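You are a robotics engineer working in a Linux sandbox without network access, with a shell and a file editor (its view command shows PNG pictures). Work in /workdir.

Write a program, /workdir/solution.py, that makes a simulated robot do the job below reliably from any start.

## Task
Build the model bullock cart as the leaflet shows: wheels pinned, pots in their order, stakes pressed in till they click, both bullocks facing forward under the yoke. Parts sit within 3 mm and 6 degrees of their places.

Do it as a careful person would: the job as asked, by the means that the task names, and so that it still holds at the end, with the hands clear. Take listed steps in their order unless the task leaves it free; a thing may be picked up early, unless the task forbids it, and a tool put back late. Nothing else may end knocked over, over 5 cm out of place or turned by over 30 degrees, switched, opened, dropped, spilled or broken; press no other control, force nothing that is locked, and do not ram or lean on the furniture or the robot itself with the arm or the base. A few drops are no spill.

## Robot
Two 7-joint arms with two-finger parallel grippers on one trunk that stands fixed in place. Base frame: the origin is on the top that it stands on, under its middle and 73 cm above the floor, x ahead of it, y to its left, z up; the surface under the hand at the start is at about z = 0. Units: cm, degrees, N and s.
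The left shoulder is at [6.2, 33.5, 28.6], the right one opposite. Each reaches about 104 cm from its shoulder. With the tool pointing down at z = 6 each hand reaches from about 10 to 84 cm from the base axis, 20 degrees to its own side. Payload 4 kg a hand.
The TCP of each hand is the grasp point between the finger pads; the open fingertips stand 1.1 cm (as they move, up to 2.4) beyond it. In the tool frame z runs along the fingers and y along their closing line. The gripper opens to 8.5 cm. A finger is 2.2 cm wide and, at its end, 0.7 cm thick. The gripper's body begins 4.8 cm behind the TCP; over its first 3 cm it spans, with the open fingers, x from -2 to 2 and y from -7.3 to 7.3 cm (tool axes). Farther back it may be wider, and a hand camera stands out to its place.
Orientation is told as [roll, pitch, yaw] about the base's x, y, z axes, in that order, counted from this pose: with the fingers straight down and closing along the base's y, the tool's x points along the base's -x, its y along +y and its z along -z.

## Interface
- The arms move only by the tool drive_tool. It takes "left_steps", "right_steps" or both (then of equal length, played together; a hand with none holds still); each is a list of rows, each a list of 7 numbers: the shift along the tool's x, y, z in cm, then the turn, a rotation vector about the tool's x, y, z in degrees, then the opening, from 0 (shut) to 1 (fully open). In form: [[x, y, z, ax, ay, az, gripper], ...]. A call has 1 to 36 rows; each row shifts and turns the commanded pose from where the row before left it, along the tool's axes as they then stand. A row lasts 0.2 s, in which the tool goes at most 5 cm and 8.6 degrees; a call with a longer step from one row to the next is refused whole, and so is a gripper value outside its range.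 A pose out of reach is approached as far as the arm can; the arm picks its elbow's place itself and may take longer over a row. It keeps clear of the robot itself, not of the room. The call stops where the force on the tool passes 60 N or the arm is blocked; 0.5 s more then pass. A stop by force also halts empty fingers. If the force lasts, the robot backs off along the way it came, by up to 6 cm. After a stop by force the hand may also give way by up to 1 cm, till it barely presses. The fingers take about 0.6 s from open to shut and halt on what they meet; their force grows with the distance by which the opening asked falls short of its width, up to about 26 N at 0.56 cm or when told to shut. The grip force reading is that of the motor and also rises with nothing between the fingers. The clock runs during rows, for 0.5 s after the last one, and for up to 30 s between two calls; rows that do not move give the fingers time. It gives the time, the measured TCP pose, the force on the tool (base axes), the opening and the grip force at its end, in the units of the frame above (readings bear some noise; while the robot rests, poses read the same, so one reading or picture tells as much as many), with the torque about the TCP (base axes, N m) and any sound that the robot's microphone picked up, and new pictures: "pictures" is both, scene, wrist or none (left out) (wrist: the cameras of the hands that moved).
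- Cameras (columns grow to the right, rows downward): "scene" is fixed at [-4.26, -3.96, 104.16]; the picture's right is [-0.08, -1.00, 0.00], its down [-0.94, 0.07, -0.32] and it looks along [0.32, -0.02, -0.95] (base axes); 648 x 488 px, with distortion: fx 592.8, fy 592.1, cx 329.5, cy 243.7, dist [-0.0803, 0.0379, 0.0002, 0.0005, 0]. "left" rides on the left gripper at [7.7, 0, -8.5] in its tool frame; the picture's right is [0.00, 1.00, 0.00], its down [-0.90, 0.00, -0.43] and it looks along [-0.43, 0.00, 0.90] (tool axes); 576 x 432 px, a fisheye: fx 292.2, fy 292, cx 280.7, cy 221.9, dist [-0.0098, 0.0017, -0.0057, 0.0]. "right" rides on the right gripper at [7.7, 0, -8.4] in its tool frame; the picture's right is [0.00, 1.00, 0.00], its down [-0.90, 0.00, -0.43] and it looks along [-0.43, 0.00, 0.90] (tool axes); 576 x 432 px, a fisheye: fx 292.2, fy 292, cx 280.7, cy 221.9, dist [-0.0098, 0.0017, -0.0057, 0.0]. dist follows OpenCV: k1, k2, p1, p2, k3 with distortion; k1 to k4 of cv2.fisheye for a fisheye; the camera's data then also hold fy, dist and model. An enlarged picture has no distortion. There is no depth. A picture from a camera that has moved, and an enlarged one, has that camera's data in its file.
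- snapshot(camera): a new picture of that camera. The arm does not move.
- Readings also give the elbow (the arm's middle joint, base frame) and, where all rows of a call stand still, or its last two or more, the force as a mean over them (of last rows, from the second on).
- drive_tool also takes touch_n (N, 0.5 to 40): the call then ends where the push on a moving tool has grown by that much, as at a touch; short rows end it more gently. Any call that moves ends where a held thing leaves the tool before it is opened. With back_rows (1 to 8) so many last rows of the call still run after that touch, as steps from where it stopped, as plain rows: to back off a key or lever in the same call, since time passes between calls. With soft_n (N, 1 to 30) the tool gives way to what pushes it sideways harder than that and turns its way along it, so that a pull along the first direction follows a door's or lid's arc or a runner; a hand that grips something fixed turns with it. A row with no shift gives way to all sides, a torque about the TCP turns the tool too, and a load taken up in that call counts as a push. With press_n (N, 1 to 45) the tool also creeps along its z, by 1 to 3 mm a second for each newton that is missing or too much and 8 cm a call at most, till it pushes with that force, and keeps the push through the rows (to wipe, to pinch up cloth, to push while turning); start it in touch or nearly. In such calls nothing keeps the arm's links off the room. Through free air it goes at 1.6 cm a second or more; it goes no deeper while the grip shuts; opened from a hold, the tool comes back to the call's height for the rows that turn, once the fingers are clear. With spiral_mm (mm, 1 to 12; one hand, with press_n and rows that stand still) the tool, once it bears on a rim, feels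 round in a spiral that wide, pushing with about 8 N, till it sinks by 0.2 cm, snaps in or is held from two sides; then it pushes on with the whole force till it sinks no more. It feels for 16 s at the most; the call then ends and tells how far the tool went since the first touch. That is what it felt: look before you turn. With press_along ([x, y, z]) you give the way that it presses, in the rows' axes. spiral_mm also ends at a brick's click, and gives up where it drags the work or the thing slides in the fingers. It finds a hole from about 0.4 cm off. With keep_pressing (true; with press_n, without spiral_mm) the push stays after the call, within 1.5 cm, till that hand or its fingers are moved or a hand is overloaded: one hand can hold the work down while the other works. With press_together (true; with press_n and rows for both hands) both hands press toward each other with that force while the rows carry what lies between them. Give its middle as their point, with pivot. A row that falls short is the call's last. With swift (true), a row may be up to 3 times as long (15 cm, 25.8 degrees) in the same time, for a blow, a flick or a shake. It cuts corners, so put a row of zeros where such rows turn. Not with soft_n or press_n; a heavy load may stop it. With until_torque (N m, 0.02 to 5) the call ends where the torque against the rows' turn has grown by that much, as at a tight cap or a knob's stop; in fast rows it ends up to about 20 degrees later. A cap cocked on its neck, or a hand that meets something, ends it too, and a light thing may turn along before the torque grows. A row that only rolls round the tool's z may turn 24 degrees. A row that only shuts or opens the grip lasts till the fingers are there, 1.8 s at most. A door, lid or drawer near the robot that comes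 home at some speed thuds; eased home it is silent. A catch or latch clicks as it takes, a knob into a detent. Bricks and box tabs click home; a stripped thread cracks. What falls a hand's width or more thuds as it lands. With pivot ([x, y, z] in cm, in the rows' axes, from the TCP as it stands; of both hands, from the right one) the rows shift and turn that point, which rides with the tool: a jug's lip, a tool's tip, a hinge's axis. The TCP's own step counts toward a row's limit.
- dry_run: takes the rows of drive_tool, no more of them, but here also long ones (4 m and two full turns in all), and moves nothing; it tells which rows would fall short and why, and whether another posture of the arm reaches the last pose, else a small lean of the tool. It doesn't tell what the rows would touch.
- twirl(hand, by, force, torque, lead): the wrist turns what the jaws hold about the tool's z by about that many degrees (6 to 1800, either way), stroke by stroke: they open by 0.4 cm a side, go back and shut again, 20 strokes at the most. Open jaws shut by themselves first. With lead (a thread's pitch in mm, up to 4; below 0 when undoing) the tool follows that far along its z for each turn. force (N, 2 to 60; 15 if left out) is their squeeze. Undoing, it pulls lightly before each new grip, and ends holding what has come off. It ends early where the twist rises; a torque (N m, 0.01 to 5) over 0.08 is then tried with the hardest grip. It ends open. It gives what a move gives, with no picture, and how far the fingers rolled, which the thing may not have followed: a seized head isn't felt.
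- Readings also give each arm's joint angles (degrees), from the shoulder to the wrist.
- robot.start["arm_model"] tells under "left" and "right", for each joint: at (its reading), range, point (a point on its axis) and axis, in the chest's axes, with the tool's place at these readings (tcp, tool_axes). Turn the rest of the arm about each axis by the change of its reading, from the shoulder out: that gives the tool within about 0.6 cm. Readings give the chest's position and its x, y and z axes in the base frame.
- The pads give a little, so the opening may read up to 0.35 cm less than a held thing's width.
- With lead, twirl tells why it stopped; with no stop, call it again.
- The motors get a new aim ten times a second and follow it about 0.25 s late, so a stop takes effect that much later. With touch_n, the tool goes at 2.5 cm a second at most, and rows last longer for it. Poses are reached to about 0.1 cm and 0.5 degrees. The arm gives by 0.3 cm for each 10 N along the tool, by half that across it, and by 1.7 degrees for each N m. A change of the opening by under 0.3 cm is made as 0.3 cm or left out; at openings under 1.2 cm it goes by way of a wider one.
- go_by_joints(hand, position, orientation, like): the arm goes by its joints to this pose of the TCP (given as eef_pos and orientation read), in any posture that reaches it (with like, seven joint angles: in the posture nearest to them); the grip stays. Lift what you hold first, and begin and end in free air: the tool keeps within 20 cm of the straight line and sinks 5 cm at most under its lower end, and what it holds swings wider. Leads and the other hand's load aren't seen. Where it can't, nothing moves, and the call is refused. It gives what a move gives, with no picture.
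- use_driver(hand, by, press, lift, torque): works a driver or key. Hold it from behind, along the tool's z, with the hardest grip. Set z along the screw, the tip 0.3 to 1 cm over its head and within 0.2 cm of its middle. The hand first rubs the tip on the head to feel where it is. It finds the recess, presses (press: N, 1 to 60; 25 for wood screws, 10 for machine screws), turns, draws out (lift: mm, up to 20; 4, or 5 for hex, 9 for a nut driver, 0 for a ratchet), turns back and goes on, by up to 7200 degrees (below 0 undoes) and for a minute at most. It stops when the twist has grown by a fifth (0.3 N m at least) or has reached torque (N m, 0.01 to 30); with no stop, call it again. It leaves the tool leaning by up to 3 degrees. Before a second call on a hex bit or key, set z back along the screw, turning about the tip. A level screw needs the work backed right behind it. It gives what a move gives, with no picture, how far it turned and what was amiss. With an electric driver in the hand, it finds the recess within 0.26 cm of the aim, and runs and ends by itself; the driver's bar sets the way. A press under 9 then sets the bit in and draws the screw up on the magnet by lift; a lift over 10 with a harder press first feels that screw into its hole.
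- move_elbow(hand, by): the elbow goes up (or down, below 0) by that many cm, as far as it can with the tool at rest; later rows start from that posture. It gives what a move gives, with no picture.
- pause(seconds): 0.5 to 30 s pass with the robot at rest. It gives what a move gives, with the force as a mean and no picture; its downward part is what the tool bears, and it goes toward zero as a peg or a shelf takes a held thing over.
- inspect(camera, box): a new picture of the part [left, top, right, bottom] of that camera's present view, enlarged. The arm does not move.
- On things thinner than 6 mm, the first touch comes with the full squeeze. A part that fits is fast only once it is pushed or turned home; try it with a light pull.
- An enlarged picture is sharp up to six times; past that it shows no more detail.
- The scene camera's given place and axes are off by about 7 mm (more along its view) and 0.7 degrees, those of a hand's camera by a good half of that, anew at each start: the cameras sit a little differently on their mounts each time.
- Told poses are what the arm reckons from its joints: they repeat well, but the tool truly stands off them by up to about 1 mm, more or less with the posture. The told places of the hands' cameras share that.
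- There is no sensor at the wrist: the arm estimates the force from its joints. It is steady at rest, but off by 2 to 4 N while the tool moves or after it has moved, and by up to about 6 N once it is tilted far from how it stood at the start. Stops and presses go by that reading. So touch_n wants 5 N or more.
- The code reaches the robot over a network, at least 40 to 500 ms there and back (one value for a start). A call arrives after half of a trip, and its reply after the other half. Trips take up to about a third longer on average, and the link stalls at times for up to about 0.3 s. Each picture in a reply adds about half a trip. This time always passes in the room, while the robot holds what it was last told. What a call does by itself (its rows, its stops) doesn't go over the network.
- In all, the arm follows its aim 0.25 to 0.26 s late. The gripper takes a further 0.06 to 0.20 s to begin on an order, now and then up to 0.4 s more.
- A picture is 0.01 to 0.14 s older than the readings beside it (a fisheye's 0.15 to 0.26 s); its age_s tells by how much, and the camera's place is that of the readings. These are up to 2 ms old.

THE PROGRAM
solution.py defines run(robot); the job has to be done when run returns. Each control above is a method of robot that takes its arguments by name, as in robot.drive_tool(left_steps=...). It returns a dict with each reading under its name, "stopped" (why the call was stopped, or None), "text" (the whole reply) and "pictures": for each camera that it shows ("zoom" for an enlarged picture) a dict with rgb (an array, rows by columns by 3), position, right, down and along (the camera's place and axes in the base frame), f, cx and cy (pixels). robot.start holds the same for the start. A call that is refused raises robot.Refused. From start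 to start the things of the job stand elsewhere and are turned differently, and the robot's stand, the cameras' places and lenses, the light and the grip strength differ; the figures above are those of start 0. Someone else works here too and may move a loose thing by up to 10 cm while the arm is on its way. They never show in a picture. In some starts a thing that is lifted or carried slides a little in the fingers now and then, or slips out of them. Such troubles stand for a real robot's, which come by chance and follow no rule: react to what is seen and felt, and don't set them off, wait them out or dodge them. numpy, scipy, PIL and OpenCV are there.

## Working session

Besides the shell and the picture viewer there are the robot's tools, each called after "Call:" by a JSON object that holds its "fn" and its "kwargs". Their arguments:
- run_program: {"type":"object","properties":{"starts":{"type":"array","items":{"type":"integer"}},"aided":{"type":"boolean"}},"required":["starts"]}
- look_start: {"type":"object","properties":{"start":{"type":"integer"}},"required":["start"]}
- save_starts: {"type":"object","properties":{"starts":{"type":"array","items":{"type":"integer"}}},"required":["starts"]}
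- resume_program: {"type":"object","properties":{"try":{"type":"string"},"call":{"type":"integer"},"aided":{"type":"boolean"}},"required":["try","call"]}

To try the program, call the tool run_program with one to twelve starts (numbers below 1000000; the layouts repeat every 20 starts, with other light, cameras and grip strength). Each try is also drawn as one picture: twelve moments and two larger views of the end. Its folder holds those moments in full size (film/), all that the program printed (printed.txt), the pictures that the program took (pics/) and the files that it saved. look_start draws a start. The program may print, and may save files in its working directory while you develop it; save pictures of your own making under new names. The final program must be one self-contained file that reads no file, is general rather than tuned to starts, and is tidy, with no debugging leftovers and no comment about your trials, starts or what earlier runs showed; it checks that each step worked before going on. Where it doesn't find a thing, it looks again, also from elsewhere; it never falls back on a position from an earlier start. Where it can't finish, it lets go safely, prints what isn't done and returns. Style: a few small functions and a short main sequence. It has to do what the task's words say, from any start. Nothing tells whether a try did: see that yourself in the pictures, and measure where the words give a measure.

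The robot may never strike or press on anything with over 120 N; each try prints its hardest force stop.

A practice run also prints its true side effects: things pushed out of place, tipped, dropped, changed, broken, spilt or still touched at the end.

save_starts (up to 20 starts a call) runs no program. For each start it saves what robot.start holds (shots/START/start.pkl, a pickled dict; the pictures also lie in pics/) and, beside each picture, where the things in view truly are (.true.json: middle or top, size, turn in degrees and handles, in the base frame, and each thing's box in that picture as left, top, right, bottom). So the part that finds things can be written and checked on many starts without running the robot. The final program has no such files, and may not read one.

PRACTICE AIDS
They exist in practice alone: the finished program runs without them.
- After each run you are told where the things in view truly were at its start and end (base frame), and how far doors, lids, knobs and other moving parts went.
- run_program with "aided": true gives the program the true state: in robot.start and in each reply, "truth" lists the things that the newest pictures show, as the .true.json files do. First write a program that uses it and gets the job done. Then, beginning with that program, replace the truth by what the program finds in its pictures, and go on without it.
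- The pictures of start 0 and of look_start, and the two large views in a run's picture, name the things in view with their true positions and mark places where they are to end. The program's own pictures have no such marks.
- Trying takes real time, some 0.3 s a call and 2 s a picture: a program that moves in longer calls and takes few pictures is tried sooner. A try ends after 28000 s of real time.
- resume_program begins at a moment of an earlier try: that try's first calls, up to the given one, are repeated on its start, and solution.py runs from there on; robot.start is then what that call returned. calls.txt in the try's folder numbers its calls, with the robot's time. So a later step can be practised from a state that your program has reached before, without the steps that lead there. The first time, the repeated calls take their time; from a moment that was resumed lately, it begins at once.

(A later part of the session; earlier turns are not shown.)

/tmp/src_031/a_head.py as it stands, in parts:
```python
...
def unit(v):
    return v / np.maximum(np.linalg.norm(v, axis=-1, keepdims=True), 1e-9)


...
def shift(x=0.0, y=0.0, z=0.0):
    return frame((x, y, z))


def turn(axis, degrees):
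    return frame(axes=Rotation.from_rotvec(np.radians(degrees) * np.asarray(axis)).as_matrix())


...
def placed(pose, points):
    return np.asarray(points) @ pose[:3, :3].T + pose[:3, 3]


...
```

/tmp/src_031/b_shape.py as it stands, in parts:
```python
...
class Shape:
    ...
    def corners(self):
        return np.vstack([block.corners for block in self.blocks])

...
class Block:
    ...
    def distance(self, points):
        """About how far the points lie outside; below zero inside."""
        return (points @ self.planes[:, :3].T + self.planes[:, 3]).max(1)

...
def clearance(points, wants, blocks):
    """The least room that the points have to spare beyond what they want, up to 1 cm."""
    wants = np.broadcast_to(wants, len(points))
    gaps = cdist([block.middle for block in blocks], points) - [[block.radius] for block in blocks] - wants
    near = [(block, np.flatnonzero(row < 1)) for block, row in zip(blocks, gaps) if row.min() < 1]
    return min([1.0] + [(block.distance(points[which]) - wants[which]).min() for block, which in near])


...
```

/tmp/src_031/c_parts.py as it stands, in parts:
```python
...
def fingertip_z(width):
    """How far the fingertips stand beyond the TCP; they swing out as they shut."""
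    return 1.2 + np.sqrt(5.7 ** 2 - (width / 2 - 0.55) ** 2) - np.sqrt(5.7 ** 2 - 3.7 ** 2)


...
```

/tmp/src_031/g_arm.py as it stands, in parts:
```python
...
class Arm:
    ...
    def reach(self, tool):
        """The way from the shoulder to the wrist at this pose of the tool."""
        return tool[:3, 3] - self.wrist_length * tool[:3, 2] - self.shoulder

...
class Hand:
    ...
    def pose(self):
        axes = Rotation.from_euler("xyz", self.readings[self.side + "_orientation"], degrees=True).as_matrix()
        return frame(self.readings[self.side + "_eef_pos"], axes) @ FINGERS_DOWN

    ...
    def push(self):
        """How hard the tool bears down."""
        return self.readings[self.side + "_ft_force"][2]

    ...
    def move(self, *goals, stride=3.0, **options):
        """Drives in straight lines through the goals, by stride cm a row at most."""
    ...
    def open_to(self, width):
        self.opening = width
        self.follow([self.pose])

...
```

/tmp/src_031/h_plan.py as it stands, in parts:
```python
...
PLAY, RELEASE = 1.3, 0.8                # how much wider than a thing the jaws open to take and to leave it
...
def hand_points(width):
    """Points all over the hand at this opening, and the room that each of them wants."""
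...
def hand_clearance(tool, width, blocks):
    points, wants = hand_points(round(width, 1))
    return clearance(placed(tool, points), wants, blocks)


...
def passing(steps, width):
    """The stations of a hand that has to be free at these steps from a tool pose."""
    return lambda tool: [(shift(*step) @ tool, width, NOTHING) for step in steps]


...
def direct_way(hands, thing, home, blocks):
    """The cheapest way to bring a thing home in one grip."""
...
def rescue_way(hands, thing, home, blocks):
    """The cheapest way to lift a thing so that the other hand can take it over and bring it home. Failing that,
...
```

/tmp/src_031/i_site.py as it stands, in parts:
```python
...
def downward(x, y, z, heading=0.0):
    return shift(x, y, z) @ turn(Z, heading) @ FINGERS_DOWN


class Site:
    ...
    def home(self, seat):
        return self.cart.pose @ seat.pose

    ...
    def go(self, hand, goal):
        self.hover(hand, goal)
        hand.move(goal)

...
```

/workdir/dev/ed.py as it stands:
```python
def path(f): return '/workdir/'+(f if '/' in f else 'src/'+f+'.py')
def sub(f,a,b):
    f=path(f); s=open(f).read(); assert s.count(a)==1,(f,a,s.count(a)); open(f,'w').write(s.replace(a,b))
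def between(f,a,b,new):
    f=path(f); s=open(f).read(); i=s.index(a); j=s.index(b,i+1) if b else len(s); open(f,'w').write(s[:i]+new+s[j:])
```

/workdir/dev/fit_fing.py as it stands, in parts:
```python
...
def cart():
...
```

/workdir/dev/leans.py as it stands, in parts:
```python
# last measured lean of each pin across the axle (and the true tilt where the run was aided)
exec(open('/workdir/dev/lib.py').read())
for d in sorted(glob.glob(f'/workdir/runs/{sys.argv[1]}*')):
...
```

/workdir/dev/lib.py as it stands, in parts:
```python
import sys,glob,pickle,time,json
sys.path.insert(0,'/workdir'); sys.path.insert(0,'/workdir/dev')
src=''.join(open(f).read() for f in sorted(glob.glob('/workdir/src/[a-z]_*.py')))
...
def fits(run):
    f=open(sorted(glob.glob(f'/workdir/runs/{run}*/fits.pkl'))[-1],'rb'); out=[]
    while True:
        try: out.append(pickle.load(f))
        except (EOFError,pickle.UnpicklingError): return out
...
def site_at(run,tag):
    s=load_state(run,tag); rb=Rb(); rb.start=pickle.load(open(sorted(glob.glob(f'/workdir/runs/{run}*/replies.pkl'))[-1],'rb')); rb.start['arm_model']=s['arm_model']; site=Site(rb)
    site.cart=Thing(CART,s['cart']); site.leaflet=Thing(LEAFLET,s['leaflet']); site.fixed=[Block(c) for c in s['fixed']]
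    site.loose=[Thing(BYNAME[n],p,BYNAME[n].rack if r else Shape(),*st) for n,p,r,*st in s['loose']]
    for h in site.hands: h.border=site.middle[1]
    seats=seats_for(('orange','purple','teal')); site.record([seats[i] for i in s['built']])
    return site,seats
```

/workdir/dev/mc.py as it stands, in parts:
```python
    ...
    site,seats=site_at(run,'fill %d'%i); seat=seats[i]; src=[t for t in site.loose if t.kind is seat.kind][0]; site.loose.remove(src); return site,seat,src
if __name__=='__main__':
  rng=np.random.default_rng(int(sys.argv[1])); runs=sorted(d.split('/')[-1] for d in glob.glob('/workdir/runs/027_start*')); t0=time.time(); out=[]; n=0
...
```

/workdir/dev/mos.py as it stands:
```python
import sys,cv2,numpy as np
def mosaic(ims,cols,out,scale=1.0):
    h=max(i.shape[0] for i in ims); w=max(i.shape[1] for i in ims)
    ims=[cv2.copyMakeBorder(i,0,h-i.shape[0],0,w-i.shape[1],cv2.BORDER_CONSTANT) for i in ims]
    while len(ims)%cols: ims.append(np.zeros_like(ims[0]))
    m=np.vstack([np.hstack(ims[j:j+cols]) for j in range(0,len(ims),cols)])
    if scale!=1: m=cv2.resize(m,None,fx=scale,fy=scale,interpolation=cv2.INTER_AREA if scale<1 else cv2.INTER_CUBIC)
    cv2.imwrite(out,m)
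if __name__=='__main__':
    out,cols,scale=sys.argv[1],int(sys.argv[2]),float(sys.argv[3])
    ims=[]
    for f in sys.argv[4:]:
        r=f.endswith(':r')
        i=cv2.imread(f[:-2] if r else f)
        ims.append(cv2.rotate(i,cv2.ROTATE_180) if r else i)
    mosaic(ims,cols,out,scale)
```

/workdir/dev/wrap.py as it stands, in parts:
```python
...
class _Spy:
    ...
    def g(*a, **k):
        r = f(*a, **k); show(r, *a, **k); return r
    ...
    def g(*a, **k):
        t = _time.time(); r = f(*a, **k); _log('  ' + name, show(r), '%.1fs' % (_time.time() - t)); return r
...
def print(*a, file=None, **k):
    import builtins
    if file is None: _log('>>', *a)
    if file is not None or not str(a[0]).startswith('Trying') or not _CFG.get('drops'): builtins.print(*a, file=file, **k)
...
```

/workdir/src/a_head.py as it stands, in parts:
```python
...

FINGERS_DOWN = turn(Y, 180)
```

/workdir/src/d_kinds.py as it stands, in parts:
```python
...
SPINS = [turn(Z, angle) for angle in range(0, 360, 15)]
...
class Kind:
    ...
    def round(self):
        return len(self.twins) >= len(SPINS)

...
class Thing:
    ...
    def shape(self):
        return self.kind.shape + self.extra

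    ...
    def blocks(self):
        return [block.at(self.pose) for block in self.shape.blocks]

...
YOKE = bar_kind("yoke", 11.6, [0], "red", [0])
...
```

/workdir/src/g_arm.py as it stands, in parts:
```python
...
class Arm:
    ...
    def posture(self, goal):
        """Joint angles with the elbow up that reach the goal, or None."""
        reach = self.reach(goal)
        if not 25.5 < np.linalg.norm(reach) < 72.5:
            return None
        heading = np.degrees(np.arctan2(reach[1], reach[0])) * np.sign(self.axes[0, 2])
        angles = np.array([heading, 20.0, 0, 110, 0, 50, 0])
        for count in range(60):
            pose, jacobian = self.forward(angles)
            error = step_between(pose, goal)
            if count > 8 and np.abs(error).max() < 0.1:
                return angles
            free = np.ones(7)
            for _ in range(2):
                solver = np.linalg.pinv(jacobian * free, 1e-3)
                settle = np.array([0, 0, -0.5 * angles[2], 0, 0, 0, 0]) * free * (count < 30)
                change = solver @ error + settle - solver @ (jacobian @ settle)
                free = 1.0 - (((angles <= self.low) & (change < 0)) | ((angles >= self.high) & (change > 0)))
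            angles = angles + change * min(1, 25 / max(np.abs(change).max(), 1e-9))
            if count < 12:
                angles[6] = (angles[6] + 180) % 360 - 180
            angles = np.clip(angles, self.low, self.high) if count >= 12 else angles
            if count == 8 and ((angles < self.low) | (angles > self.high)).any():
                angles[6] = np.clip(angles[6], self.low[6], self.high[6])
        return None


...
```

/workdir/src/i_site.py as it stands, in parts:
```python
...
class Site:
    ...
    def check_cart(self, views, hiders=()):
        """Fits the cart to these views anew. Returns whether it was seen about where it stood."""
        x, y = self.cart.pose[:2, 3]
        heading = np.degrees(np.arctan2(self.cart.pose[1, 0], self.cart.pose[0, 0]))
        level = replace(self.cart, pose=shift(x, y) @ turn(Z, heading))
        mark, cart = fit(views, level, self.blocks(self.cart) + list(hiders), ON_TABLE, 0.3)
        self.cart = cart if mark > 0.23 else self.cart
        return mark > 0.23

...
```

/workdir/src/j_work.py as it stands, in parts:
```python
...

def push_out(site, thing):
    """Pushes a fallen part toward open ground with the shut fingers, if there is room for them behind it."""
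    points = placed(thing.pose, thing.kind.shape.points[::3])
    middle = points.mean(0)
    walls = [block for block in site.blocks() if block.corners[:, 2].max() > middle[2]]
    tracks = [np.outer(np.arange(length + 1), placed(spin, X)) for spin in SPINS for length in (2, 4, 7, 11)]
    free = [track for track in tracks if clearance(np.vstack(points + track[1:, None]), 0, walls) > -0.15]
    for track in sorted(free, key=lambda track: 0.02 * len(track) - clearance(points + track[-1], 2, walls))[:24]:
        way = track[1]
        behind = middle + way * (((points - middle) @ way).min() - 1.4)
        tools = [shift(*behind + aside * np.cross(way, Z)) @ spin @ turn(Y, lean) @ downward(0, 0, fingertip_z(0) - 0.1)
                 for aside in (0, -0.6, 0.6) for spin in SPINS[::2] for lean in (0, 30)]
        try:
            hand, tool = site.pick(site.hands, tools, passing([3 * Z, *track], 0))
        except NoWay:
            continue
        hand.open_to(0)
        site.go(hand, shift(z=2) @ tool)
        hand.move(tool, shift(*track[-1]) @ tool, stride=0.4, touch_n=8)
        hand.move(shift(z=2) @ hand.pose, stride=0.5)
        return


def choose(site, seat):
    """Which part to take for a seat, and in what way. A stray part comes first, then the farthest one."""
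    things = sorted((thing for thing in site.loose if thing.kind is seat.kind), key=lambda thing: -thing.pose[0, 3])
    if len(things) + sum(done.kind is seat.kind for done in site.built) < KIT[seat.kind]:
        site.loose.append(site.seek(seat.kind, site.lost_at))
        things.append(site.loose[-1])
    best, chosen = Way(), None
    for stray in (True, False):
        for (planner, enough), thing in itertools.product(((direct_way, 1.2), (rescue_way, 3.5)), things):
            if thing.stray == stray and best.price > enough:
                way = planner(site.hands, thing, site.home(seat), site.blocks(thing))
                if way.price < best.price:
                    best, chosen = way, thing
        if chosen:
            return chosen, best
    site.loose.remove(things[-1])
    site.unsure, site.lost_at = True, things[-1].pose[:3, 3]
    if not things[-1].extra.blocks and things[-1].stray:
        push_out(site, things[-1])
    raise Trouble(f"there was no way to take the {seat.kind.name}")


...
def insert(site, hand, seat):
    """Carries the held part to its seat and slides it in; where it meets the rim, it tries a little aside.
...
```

View /workdir/v/pic.png

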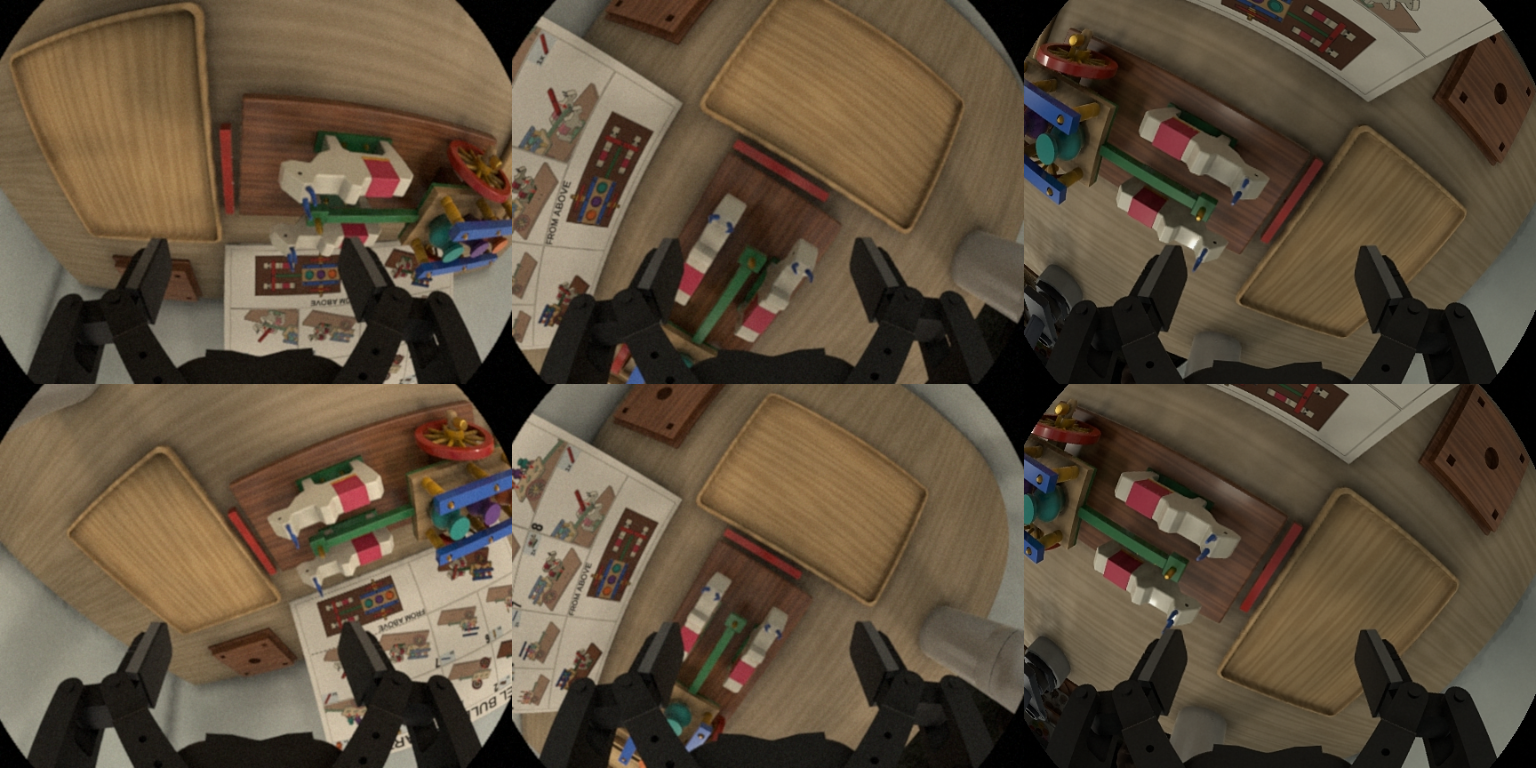

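```bash
cd /workdir; cp -r src /tmp/src_033; cat > /tmp/e5.py <<'E'
import sys; sys.path.insert(0,'/workdir/dev')
from ed import *
between('j_work','def push_out(','def choose(','''def tracks_for(thing, blocks):
    """Straight tracks along which a fallen part can slide; first those that end where the hand fits around it."""
    kind, points = thing.kind, placed(thing.pose, thing.kind.shape.points[::3])
    walls = [block for block in blocks if block.corners[:, 2].max() > points[:, 2].mean()]
    pads = [(thing.pose @ twin @ place, width) for place, width in kind.rescues + kind.pinches for twin in kind.twins]
    tools = [(downward(*pad[:3, 3] + (fingertip_z(width) - 0.45) * Z, heading_of(pad[:3, 1]) - 90), width + PLAY)
             for pad, width in pads if abs(pad[2, 1]) < 0.14]

    def price(track):
        room = max((hand_clearance(shift(*track[-1]) @ tool, width, walls) for tool, width in tools), default=0)
        return 0.02 * len(track) - room - 0.3 * clearance(points + track[-1], 2, walls)

    lengthwise = np.linalg.eigh(np.cov((points * [1, 1, 0]).T))[1][:, -1]
    tracks = [np.outer(np.arange(length + 1), placed(spin, lengthwise))
              for spin in SPINS + [turn(Z, angle) for angle in (-4, 4, 176, 184)] for length in (2, 4, 7, 11, 14, 18)]
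    return sorted((track for track in tracks if clearance(np.vstack(points + track[1:, None]), 0, walls) > -0.2),
                  key=price)


def push_out(site, thing):
    """Pushes a fallen part toward open ground with the shut fingers, if there is room for them behind it."""
    points = placed(thing.pose, thing.kind.shape.points)
    middle = points.mean(0)
    for track in tracks_for(thing, site.blocks())[:24]:
        way = track[1]
        behind = middle + way * (((points - middle) @ way).min() - 1.4)
        tools = [shift(*behind + aside * np.cross(way, Z)) @ turn(Z, heading_of(way)) @ spin @ turn(Y, lean)
                 @ downward(0, 0, fingertip_z(0) - 0.1)
                 for aside in (0, -0.3, 0.3, -0.6, 0.6) for spin in SPINS[::2] for lean in (0, 30)]
        try:
            hand, tool = site.pick(site.hands, tools, passing([3 * Z, *track], 0))
        except NoWay:
            continue
        hand.open_to(0)
        site.go(hand, shift(z=2) @ tool)
        hand.move(tool, shift(*track[-1]) @ tool, stride=0.4, touch_n=8)
        site.lost_at = middle + hand.pose[:3, 3] - tool[:3, 3]
        hand.move(shift(z=2) @ hand.pose, stride=0.5)
        return


''')
sub('a_head','''FINGERS_DOWN = ''','''def heading_of(direction):
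    return np.degrees(np.arctan2(direction[1], direction[0]))


FINGERS_DOWN = ''')
sub('g_arm','heading = np.degrees(np.arctan2(reach[1], reach[0])) * np.sign(self.axes[0, 2])\n        angles = np.array([heading, 20.0,','angles = np.array([heading_of(reach) * np.sign(self.axes[0, 2]), 20.0,')
sub('i_site','''        heading = np.degrees(np.arctan2(self.cart.pose[1, 0], self.cart.pose[0, 0]))
        level = replace(self.cart, pose=shift(x, y) @ turn(Z, heading))
''','''        level = replace(self.cart, pose=shift(x, y) @ turn(Z, heading_of(self.cart.pose[:3, 0])))
''')
E
python3 /tmp/e5.py; cat > dev/push.py <<'E'
exec(open('/workdir/dev/lib.py').read())
def sim_push(site,thing):
    """ideal outcome of push_out; returns the shift or None"""
    got=[]
    class Stop(Exception): pass
    pick0=site.pick
    def pick(hands,tools,st):
        h,t=pick0(hands,tools,st); got.append((h.side,t,st(t)[-1][0][:3,3]-t[:3,3])); raise Stop
    site.pick=pick
    try: push_out(site,thing)
    except Stop: pass
    site.pick=pick0
    return got[0] if got else None
def can(site,thing,seat):
    w=direct_way(site.hands,thing,site.home(seat),site.blocks())
    if w.price==np.inf: w=rescue_way(site.hands,thing,site.home(seat),site.blocks())
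    return w.price
if __name__=='__main__':
    run='033_start90'; FF=[f for f in fits(run) if f['kind']=='yoke' and f['call']>638]
    site,seats=site_at(run,638); site.loose=[]
    for y,a in ((-28.2,0),(-28.2,-1.5),(-28.6,0)):
        thing=Thing(YOKE,shift(38.6,y,0.69)@turn(Z,a)@turn(X,90),stray=True)
        t=time.time(); g=sim_push(site,thing); print(y,a,g and (g[0],g[1][:3,3],g[2]),'%.0fs'%(time.time()-t))
        if g: print('  then',can(site,replace(thing,pose=shift(*g[2]-0.5*unit(g[2]))@thing.pose),seats[17]))
E
time python3 dev/push.py
```

```text
-28.2 0 None 9s
-28.2 -1.5 None 10s
-28.6 0 None 10s
real	0m30.567s
user	0m30.682s
sys	0m0.068s
```

```bash
cd /workdir; cat > /tmp/p2.py <<'E'
__name__='x'; exec(open('/workdir/dev/push.py').read())
site,seats=site_at('033_start90',638); site.loose=[]
thing=Thing(YOKE,shift(38.6,-28.2,0.69)@turn(X,90),stray=True)
T=tracks_for(thing,site.blocks()); print(len(T),[t[-1][:2].round(1).tolist() for t in T[:24]])
B=site.blocks()
for x,y in ((31.4,-28.7),(45.8,-28.7),(40,-28.7),(35,-28.7),(30,-28.7)):
  for h in (0,90,180,270):
    tool=downward(x,y,0.69+fingertip_z(0)-0.1,h); pts,w=hand_points(0); P=placed(tool,pts)
    c=[((b.distance(P)-w).min(),k) for k,b in enumerate(B)]; m,k=min(c); j=(B[k].distance(P)-w).argmin()
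    print(x,h,round(m,2),B[k].corners.min(0),B[k].corners.max(0),pts[j])
E
python3 /tmp/p2.py
```

```text
52 [[-3.6, -6.0], [-7.8, -7.7], [-5.6, -9.5], [-7.1, -12.1], [3.4, -6.1], [-9.1, -15.5], [-17.9, 1.4], [-5.0, -4.9], [-10.0, -9.8], [7.7, -7.8], [5.4, -9.6], [9.8, -10.0], [6.9, -12.2], [-12.8, -12.6], [4.9, -5.0], [1.0, -1.7], [-18.0, 0.1], [-1.0, -1.7], [-14.0, 0.1], [1.4, -1.4], [2.0, -3.5], [-14.0, 1.1], [-2.0, -3.4], [-1.4, -1.4]]
31.4 0 -0.46 [ 32.4  -22.51   8.59] [ 32.8  -22.11  10.45] [-1.4   6.17 -6.42]
31.4 90 -0.03 [ 32.4  -22.51   8.59] [ 32.8  -22.11  10.45] [-5.9 -1.5 -8. ]
31.4 180 -0.46 [ 32.4  -22.51   8.59] [ 32.8  -22.11  10.45] [ 1.4  -6.17 -6.42]
31.4 270 -0.03 [ 32.4  -22.51   8.59] [ 32.8  -22.11  10.45] [ 6.99  1.6  -8.  ]
45.8 0 -0.01 [ 21.23 -30.52  -0.01] [ 50.03 -29.89   1.61] [ 0.7  -1.34  1.4 ]
45.8 90 0.1 [ 21.23 -30.52  -0.01] [ 50.03 -29.89   1.61] [1.1  0.66 1.46]
45.8 180 -0.01 [ 21.23 -30.52  -0.01] [ 50.03 -29.89   1.61] [-0.7   1.34  1.4 ]
45.8 270 0.1 [ 21.23 -30.52  -0.01] [ 50.03 -29.89   1.61] [-1.1  -0.66  1.46]
40 0 -0.59 [ 39.87 -24.48   5.93] [ 41.88 -21.92   8.69] [-1.4   5.05 -4.66]
40 90 -0.05 [ 41.39 -22.85   8.61] [ 41.79 -22.45  10.46] [-5.9 -1.5 -8. ]
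40 180 -0.59 [ 39.87 -24.48   5.93] [ 41.88 -21.92   8.69] [ 1.4  -5.05 -4.66]
40 270 -0.05 [ 41.39 -22.85   8.61] [ 41.79 -22.45  10.46] [ 5.83  1.6  -8.  ]
35 0 -0.64 [ 33.8  -22.57   8.6 ] [ 34.2  -22.17  10.45] [ 1.04  6.23 -6.48]
35 90 -0.03 [ 33.8  -22.57   8.6 ] [ 34.2  -22.17  10.45] [-5.9  1.5 -8. ]
35 180 -0.64 [ 33.8  -22.57   8.6 ] [ 34.2  -22.17  10.45] [-1.04 -6.23 -6.48]
35 270 -0.03 [ 33.8  -22.57   8.6 ] [ 34.2  -22.17  10.45] [ 6.07 -0.35 -8.  ]
30 0 -0.03 [ 21.23 -30.52  -0.01] [ 50.03 -29.89   1.61] [ 0.7  -1.15  1.89]
30 90 -0.0 [ 21.23 -30.52  -0.01] [ 50.03 -29.89   1.61] [1.1  0.66 1.46]
30 180 -0.03 [ 21.23 -30.52  -0.01] [ 50.03 -29.89   1.61] [-0.7   1.15  1.89]
30 270 -0.0 [ 21.23 -30.52  -0.01] [ 50.03 -29.89   1.61] [-1.1  -0.66  1.46]
```

```bash
cd /workdir; ls; wc -l src/*.py; cat src/j_work.py
```

```text
__pycache__
build.sh
dev
pics
runs
shots
solution.py
src
start0
v
   76 src/a_head.py
  156 src/b_shape.py
  119 src/c_parts.py
  117 src/d_kinds.py
  153 src/e_view.py
  148 src/f_find.py
  164 src/g_arm.py
  221 src/h_plan.py
  224 src/i_site.py
  398 src/j_work.py
 1776 total


# ---------------------------------------------------------------- the work

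GOOD_LEAN, MOST_LEAN = 4.8, 5.7                         # of a linchpin


@dataclass(eq=False)
class Seat:
    """A part's place, in the cart's frame."""
    kind: Kind
    pose: np.ndarray


def seats_for(pot_order):
    """All places, in the order of the leaflet's steps."""
    return ([Seat(WHEEL, shift(0, side * WHEEL_Y, AXLE_Z) @ turn(X, -90 * side)) for side in SIDES]
            + [Seat(PIN, shift(0, side * PIN_Y, AXLE_Z + 0.6)) for side in SIDES]
            + [Seat(POTS[paint], shift(x, 0, DECK_Z - 0.8)) for paint, x in zip(pot_order, WELL_XS)]
            + [Seat(STAKE, shift(x, side * STAKE_Y, DECK_Z)) for side in SIDES for x in STAKE_XS]
            + [Seat(RAIL, shift(0, side * STAKE_Y, DECK_Z + 3.3)) for side in SIDES]
            + [Seat(BULLOCK, shift(BULLOCK_X, side * BULLOCK_Y, BOARD_Z)) for side in SIDES]
            + [Seat(YOKE, shift(YOKE_X, 0, POLE_Z) @ turn(Z, 90))])


def tracks_for(thing, blocks):
    """Straight tracks along which a fallen part can slide; first those that end where the hand fits around it."""
    kind, points = thing.kind, placed(thing.pose, thing.kind.shape.points[::3])
    walls = [block for block in blocks if block.corners[:, 2].max() > points[:, 2].mean()]
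    pads = [(thing.pose @ twin @ place, width) for place, width in kind.rescues + kind.pinches for twin in kind.twins]
    tools = [(downward(*pad[:3, 3] + (fingertip_z(width) - 0.45) * Z, heading_of(pad[:3, 1]) - 90), width + PLAY)
             for pad, width in pads if abs(pad[2, 1]) < 0.14]

    def price(track):
        room = max((hand_clearance(shift(*track[-1]) @ tool, width, walls) for tool, width in tools), default=0)
        return 0.02 * len(track) - room - 0.3 * clearance(points + track[-1], 2, walls)

    lengthwise = np.linalg.eigh(np.cov((points * [1, 1, 0]).T))[1][:, -1]
    tracks = [np.outer(np.arange(length + 1), placed(spin, lengthwise))
              for spin in SPINS + [turn(Z, angle) for angle in (-4, 4, 176, 184)] for length in (2, 4, 7, 11, 14, 18)]
    return sorted((track for track in tracks if clearance(np.vstack(points + track[1:, None]), 0, walls) > -0.2),
                  key=price)


def push_out(site, thing):
    """Pushes a fallen part toward open ground with the shut fingers, if there is room for them behind it."""
    points = placed(thing.pose, thing.kind.shape.points)
    middle = points.mean(0)
    for track in tracks_for(thing, site.blocks())[:24]:
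        way = track[1]
        behind = middle + way * (((points - middle) @ way).min() - 1.4)
        tools = [shift(*behind + aside * np.cross(way, Z)) @ turn(Z, heading_of(way)) @ spin @ turn(Y, lean)
                 @ downward(0, 0, fingertip_z(0) - 0.1)
                 for aside in (0, -0.3, 0.3, -0.6, 0.6) for spin in SPINS[::2] for lean in (0, 30)]
        try:
            hand, tool = site.pick(site.hands, tools, passing([3 * Z, *track], 0))
        except NoWay:
            continue
        hand.open_to(0)
        site.go(hand, shift(z=2) @ tool)
        hand.move(tool, shift(*track[-1]) @ tool, stride=0.4, touch_n=8)
        site.lost_at = middle + hand.pose[:3, 3] - tool[:3, 3]
        hand.move(shift(z=2) @ hand.pose, stride=0.5)
        return


def choose(site, seat):
    """Which part to take for a seat, and in what way. A stray part comes first, then the farthest one."""
    things = sorted((thing for thing in site.loose if thing.kind is seat.kind), key=lambda thing: -thing.pose[0, 3])
    if len(things) + sum(done.kind is seat.kind for done in site.built) < KIT[seat.kind]:
        site.loose.append(site.seek(seat.kind, site.lost_at))
        things.append(site.loose[-1])
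    best, chosen = Way(), None
    for stray in (True, False):
        for (planner, enough), thing in itertools.product(((direct_way, 1.2), (rescue_way, 3.5)), things):
            if thing.stray == stray and best.price > enough:
                way = planner(site.hands, thing, site.home(seat), site.blocks(thing))
                if way.price < best.price:
                    best, chosen = way, thing
        if chosen:
            return chosen, best
    site.loose.remove(things[-1])
    site.unsure, site.lost_at = True, things[-1].pose[:3, 3]
    if not things[-1].extra.blocks and things[-1].stray:
        push_out(site, things[-1])
    raise Trouble(f"there was no way to take the {seat.kind.name}")


def close_in(hand, goal, grip, name):
    """Brings the open jaws around a thing, feeling for anything in their way."""
    hand.move(grip.backed(goal, 2))
    touched = hand.move(goal, stride=0.5, touch_n=9)
    if not alike(hand.pose, goal, 0.4):
        raise Trouble(f"the fingers did not get around the {name}")
    if touched:
        hand.move(grip.backed(hand.pose, 0.3))


def shut_on(hand, thing, grip):
    """Shuts the jaws, which draw the thing onto their middle, and notes where it then sits between them."""
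    hand.open_to(0)
    if abs(hand.width - grip.width) > min(0.4, grip.width / 2):
        hand.open_to(grip.width + PLAY)
        raise Trouble(f"the jaws did not shut on the {thing.kind.name}")
    off_centre = step_between(inverse(grip.pose), inverse(hand.pose) @ thing.pose)
    hand.load, hand.span = Thing(thing.kind, nudged(inverse(grip.pose), off_centre * [1, 0, 1, 0, 1, 0])), grip.width


def look_at(hand, thing, blocks, leeway):
    """Fits a thing to a new picture, about where it was or a little aside."""
    views = [hand.look()]
    near = refit(views, thing, blocks, leeway)
    aside = fit_aside(views, thing, blocks, leeway, 0.45 * np.array([X, -X, Y, -Y]))
    return aside if aside[0] > 1.15 * near[0] else near


def grasp(hand, thing, grip, blocks, leeway):
    """From a little way off: looks at the thing, closes in, sees that it is still there and takes it."""
    mark, thing = look_at(hand, thing, blocks, leeway)
    if mark > STILL_THERE:
        close_in(hand, thing.pose @ grip.pose, grip, thing.kind.name)
        mark, seen = look_at(hand, thing, blocks, leeway)
        moved = np.linalg.norm(seen.pose[:3, 3] - thing.pose[:3, 3])
        if mark > STILL_THERE and moved < 0.5:
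            return shut_on(hand, seen if moved > 0.15 else thing, grip)
    raise Trouble(f"the {thing.kind.name} is not where it was")


def check_load(site, hand, margin=1.3):
    """Fits the held thing to an enlarged picture. It counts as slid or turned if it then fits better by the margin."""
    view = hand.look(placed(hand.held.pose, hand.load.kind.shape.corners()))
    views = [View(view.picture, np.eye(4), hand.mount, view.width, view.tint)]
    blocks = [block.at(inverse(view.tool)) for block in site.cart.blocks]
    down = -view.tool[2, :3] * [1, 0, 1]
    firm = fit(views, hand.load, blocks, UNMOVED, 0.15, CREDIT)
    slid = fit_aside(views, hand.load, blocks, SLID, [0 * down, 0.3 * down, 0.6 * down, 0.4 * X, -0.4 * X])
    hand.load = slid[1] if slid[0] > margin * firm[0] else firm[1]


def grip_of(hand):
    return Grip(inverse(hand.load.pose), hand.span)


def pass_over(site, giver, seat):
    """Hands the held part to the other hand, which takes it so that it can go into its seat. Returns that hand."""
    taker = site.other(giver)
    way, place = handover(giver, taker, seat.kind, grip_of(giver), site.home(seat), site.blocks())
    if place is None:
        raise Trouble(f"the {seat.kind.name} cannot be handed over")
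    site.go(giver, place @ grip_of(giver).pose)
    check_load(site, giver)
    site.busy, taker.opening = None, way.grip.width + PLAY
    site.go(taker, way.grip.backed(giver.held.pose @ way.grip.pose, 5))
    grasp(taker, giver.held, way.grip, hand_blocks(giver.pose, giver.width), OFFERED)
    giver.load = None
    giver.open_to(giver.span + RELEASE)
    giver.move(giver.pose @ shift(z=-6), stride=1.0)
    site.busy = giver
    site.park(giver)
    check_load(site, taker)
    return taker


def way_out(site, thing):
    """The sideways step that brings a thing out from under the cart's deck, axle or pole, if it lies there."""
    points = placed(thing.pose, thing.kind.shape.points[::3])
    above = np.vstack([points + z * Z for z in np.arange(2, 10, 0.7)])
    if clearance(above, 0, site.cart.blocks) > -0.15:
        return np.zeros(3)
    swept, blocks = np.vstack([points + 0.3 * Z, above]), site.blocks()
    return max((placed(spin, length * X) for length in (1, 2, 3) for spin in SPINS[::2]),
               key=lambda step: min(clearance(swept + step, 0, blocks), 0.3) - 0.08 * np.linalg.norm(step))


def fetch(site, seat):
    """Picks up a part for the seat. Returns the hand that holds it, ready to go in."""
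    thing, way = choose(site, seat)
    hand, grip = way.hand, way.grip
    hand.opening = grip.width + PLAY
    site.go(hand, grip.backed(thing.pose @ grip.pose, 5))
    site.loose.remove(thing)
    grasp(hand, thing, grip, site.blocks(), AT_REST)
    if site.gap(seat, thing) < np.inf:
        outward = site.home(seat)[:3, 2] * (seat.kind.entry + 0.5 - site.gap(seat, thing))
        hand.move(shift(*outward) @ hand.pose, stride=0.5)
    elif thing.stray:
        hand.move(shift(*way_out(site, hand.held) + 0.2 * Z) @ hand.pose, stride=0.4, touch_n=12)
    hand.move(grip.backed(hand.pose, 4), stride=1.0)
    check_load(site, hand)
    if grip.slant or setting(hand, seat.kind, site.home(seat), grip_of(hand), site.blocks()).price == np.inf:
        return pass_over(site, hand, seat)
    return hand


def insert(site, hand, seat):
    """Carries the held part to its seat and slides it in; where it meets the rim, it tries a little aside.
    A wheel is made to bear down on its axle: one that lifts the light cart pushes it along."""
    kind, sag = seat.kind, shift(z=-0.15 * (seat.kind is WHEEL))
    twin = setting(hand, kind, site.home(seat), grip_of(hand), site.blocks()).grip.pose @ hand.load.pose

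    def tool(gap, aside=np.eye(4)):
        return site.home(seat) @ aside @ shift(z=gap) @ twin @ inverse(hand.load.pose)

    def gap():
        return (inverse(site.home(seat)) @ hand.held.pose @ inverse(twin))[2, 3]

    def see_cart():
        return site.check_cart([hand.look()], hand.held.blocks)

    def approach():
        site.hover(hand, shift(z=2) @ tool(kind.entry + 0.5))
        check_load(site, hand)
        if not see_cart():
            site.find_cart([hand])
            site.hover(hand, tool(kind.entry + 0.5))

    approach()
    for attempt in range(9):
        aside = turn(Z, 137 * attempt) @ shift(0.16 * (attempt > 2)) @ turn(Z, -137 * attempt)
        hand.move(tool(kind.entry + 0.5), stride=1.5)
        check_load(site, hand, 1.1 if attempt or kind is WHEEL else 1.3)
        if not see_cart():
            approach()
            hand.move(tool(kind.entry + 0.5), stride=1.5)
        hand.move(tool(kind.entry + 0.2, aside))
        hand.move(tool(kind.entry - 0.8 if kind is WHEEL else -0.1, aside), stride=0.25, touch_n=8)
        if kind is WHEEL:
            see_cart()
        if 0.15 < gap() < kind.entry - 0.4:
            hand.move(sag @ tool(gap(), aside), sag @ tool(-0.2, aside), stride=0.25, touch_n=12)
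            see_cart()
        if gap() < min(0.25 + 0.15 * attempt, kind.entry - 0.4) and see_cart():
            return
    hand.move(tool(kind.entry + 0.5), stride=1.5)
    raise Trouble(f"the {kind.name} does not go in")


def seen_in(site, hand, seat, leeway=SEATED):
    """The pose of a part that stands in its seat, by an enlarged picture."""
    if not site.check_cart([hand.look()], Thing(seat.kind, site.home(seat)).blocks):
        raise Trouble("the cart is not where it was")
    part = Thing(seat.kind, site.home(seat))
    mark, seen = refit([hand.look(placed(part.pose, seat.kind.shape.corners()))], part, site.blocks(), leeway)
    if mark < STILL_THERE:
        raise Trouble(f"the {seat.kind.name} is not seen in its place")
    return seen.pose


def let_go(site, hand, seat):
    """Stops pushing, opens the jaws, sees that the part sits right and draws back."""
    hand.move(hand.pose)
    hand.load = None
    hand.open_to(hand.span + RELEASE)
    if np.linalg.norm(seen_in(site, hand, seat)[:3, 3] - site.home(seat)[:3, 3]) > seat.kind.play + 0.05:
        raise Trouble(f"the {seat.kind.name} does not sit right")
    hand.move(shift(z=5) @ hand.pose, stride=1.5)


def set_upright(site, seat, limit):
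    """A linchpin topples across the axle till its shank meets the hole's wall: the less, the nearer it stood to
    the hole's middle. While it leans by more than the limit, the jaws stand it there anew."""
    head = PIN.pinches[0][1]
    base = site.home(seat) @ shift(z=0.1) @ turn(Z, -90 * np.sign(seat.pose[1, 3])) @ FINGERS_DOWN
    tools = [base @ turn(Y, lean) @ shift(0.55, 0, -fingertip_z(head)) for lean in (0, -7, -15)]
    hand, tool = site.pick(site.hands, tools, passing([0 * Z, 3 * Z], head + PLAY))
    hand.opening, across, bias = head + PLAY, tool[:3, 1], 0.0
    site.go(hand, shift(z=2) @ tool)
    hand.move(tool)
    for allowed in np.linspace(limit, MOST_LEAN, 30):
        pin = seen_in(site, hand, seat, TOPPLED)
        lean = np.degrees(pin[:3, 2] @ across)
        if abs(lean) < allowed:
            hand.move(shift(z=5) @ hand.pose, stride=1.5)
            return
        bias -= 0.012 * np.sign(lean)
        middle = placed(pin, (0, 0, -1.2)) @ across + 0.082 * np.sign(lean) + bias
        for _ in range(8):
            if abs(middle - hand.pose[:3, 3] @ across) > 0.02:
                hand.move(tool @ shift(y=middle - tool[:3, 3] @ across))
        hand.open_to(head + 0.04)
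        hand.open_to(head + PLAY)
    raise Trouble("the linchpin does not stand upright")


def press_home(site, seat):
    """Presses a stake down with a fingertip, in small steps that keep it over the stake, until it clicks."""
    top = site.home(seat) @ shift(z=4.6 + fingertip_z(0))
    tools = [top @ spin @ FINGERS_DOWN @ shift(y=0.25) for spin in SPINS]
    hand, tool = site.pick(site.hands, tools, passing([0 * Z, 3 * Z], 0))
    hand.open_to(0)
    site.go(hand, shift(z=0.6) @ tool)
    hand.move(shift(z=-0.3) @ tool, stride=0.25, touch_n=8)

    def bear(depth):
        hand.move(shift(z=hand.pose[2, 3] - tool[2, 3] - depth) @ tool)

    while "snap" not in hand.heard and hand.push < 48 and hand.pose[2, 3] > tool[2, 3] - 0.5:
        bear(0.2)
    while hand.push > 12:
        bear(-0.3)
    hand.move(shift(z=5) @ tool, stride=1.5)
    if "snap" not in hand.heard:
        raise Trouble("the stake did not click")


def fill(site, seat):
    """Builds one part in, unless an earlier attempt has left it there, and sees that it holds."""
    there = [thing for thing in site.loose if site.gap(seat, thing) < seat.kind.play]
    if there:
        site.loose.remove(there[0])
    else:
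        hand = fetch(site, seat)
        insert(site, hand, seat)
        let_go(site, hand, seat)
    if seat.kind is PIN:
        set_upright(site, seat, GOOD_LEAN)
    if seat.kind is STAKE and not any("snap" in hand.heard for hand in site.hands):
        press_home(site, seat)
    site.record(site.built + [seat])


def put_down(site, hand):
    """Lays the held thing down in the open, in the way that leaves the hand most upright."""
    kind, to_tool = hand.load.kind, inverse(hand.load.pose)
    lie = min((pose @ twin for pose in (kind.stored, *kind.fallen) for twin in kind.twins),
              key=lambda pose: (pose @ to_tool)[2, 2])
    points = placed(lie, kind.shape.points)
    lie = shift(*-points[:, :2].mean(0), -points[:, 2].min()) @ lie
    tools = [shift(*spot) @ spin @ lie @ to_tool for spot in site.open_spots() for spin in SPINS[::6]]
    _, tool = site.pick([hand], tools, passing([0.2 * Z, 3 * Z], hand.span + PLAY))
    site.go(hand, shift(z=3) @ tool)
    hand.move(tool, stride=0.5, touch_n=7)
    hand.load, site.lost_at = None, tool[:3, 3]
    hand.open_to(hand.span + PLAY)


def free_hands(site):
    """Puts down what the hands hold, and draws them back from the work."""
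    for hand in sorted(site.hands, key=lambda hand: hand.load is not None):
        if hand.load:
            put_down(site, hand)
        if hand is site.busy:
            hand.move(hand.pose @ shift(z=-5), stride=1.5)
            site.park(hand)


def look_over(site):
    """Checks the finished model. The clicks of the stakes may have shaken the linchpins."""
    for seat in site.built:
        if seat.kind is PIN:
            set_upright(site, seat, MOST_LEAN)
    site.review()


def build(site, seats):
    """Fills the seats in order. After a mishap it frees the hands, looks the model over and tries again."""
    mishaps = Counter()
    while True:
        seat = next((seat for seat in seats if seat not in site.built), None)
        try:
            if site.unsure:
                free_hands(site)
                site.review(seat)
                site.unsure = False
            elif seat:
                fill(site, seat)
                for hand in site.hands:
                    hand.mishaps, hand.heard = [], ""
            else:
                look_over(site)
                if len(site.built) == len(seats):
                    return
                raise Trouble("a part has left its place")
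        except Trouble as trouble:
            print(f"Trying again: {trouble}.")
            mishaps[seat] += 1
            if mishaps[seat] > 7:
                raise
            if site.busy and not site.unsure:
                site.busy.mishaps.append(site.busy.goal)
                site.lost_at = site.busy.pose[:3, 3]
            site.unsure = True


def run(robot):
    site, seats = Site(robot), []
    try:
        site.first_look()
        site.take_stock([view for hand in site.hands for view in site.calibrate(hand)])
        seats = seats_for(site.read_leaflet())
        build(site, seats)
    except Trouble as trouble:
        left = ", ".join(seat.kind.name for seat in seats if seat not in site.built) or "all parts"
        print(f"Not finished: {trouble}. Not built in: {left}.")
    try:
        free_hands(site)
    except Trouble as trouble:
        print(f"The hands could not be cleared: {trouble}.")
```

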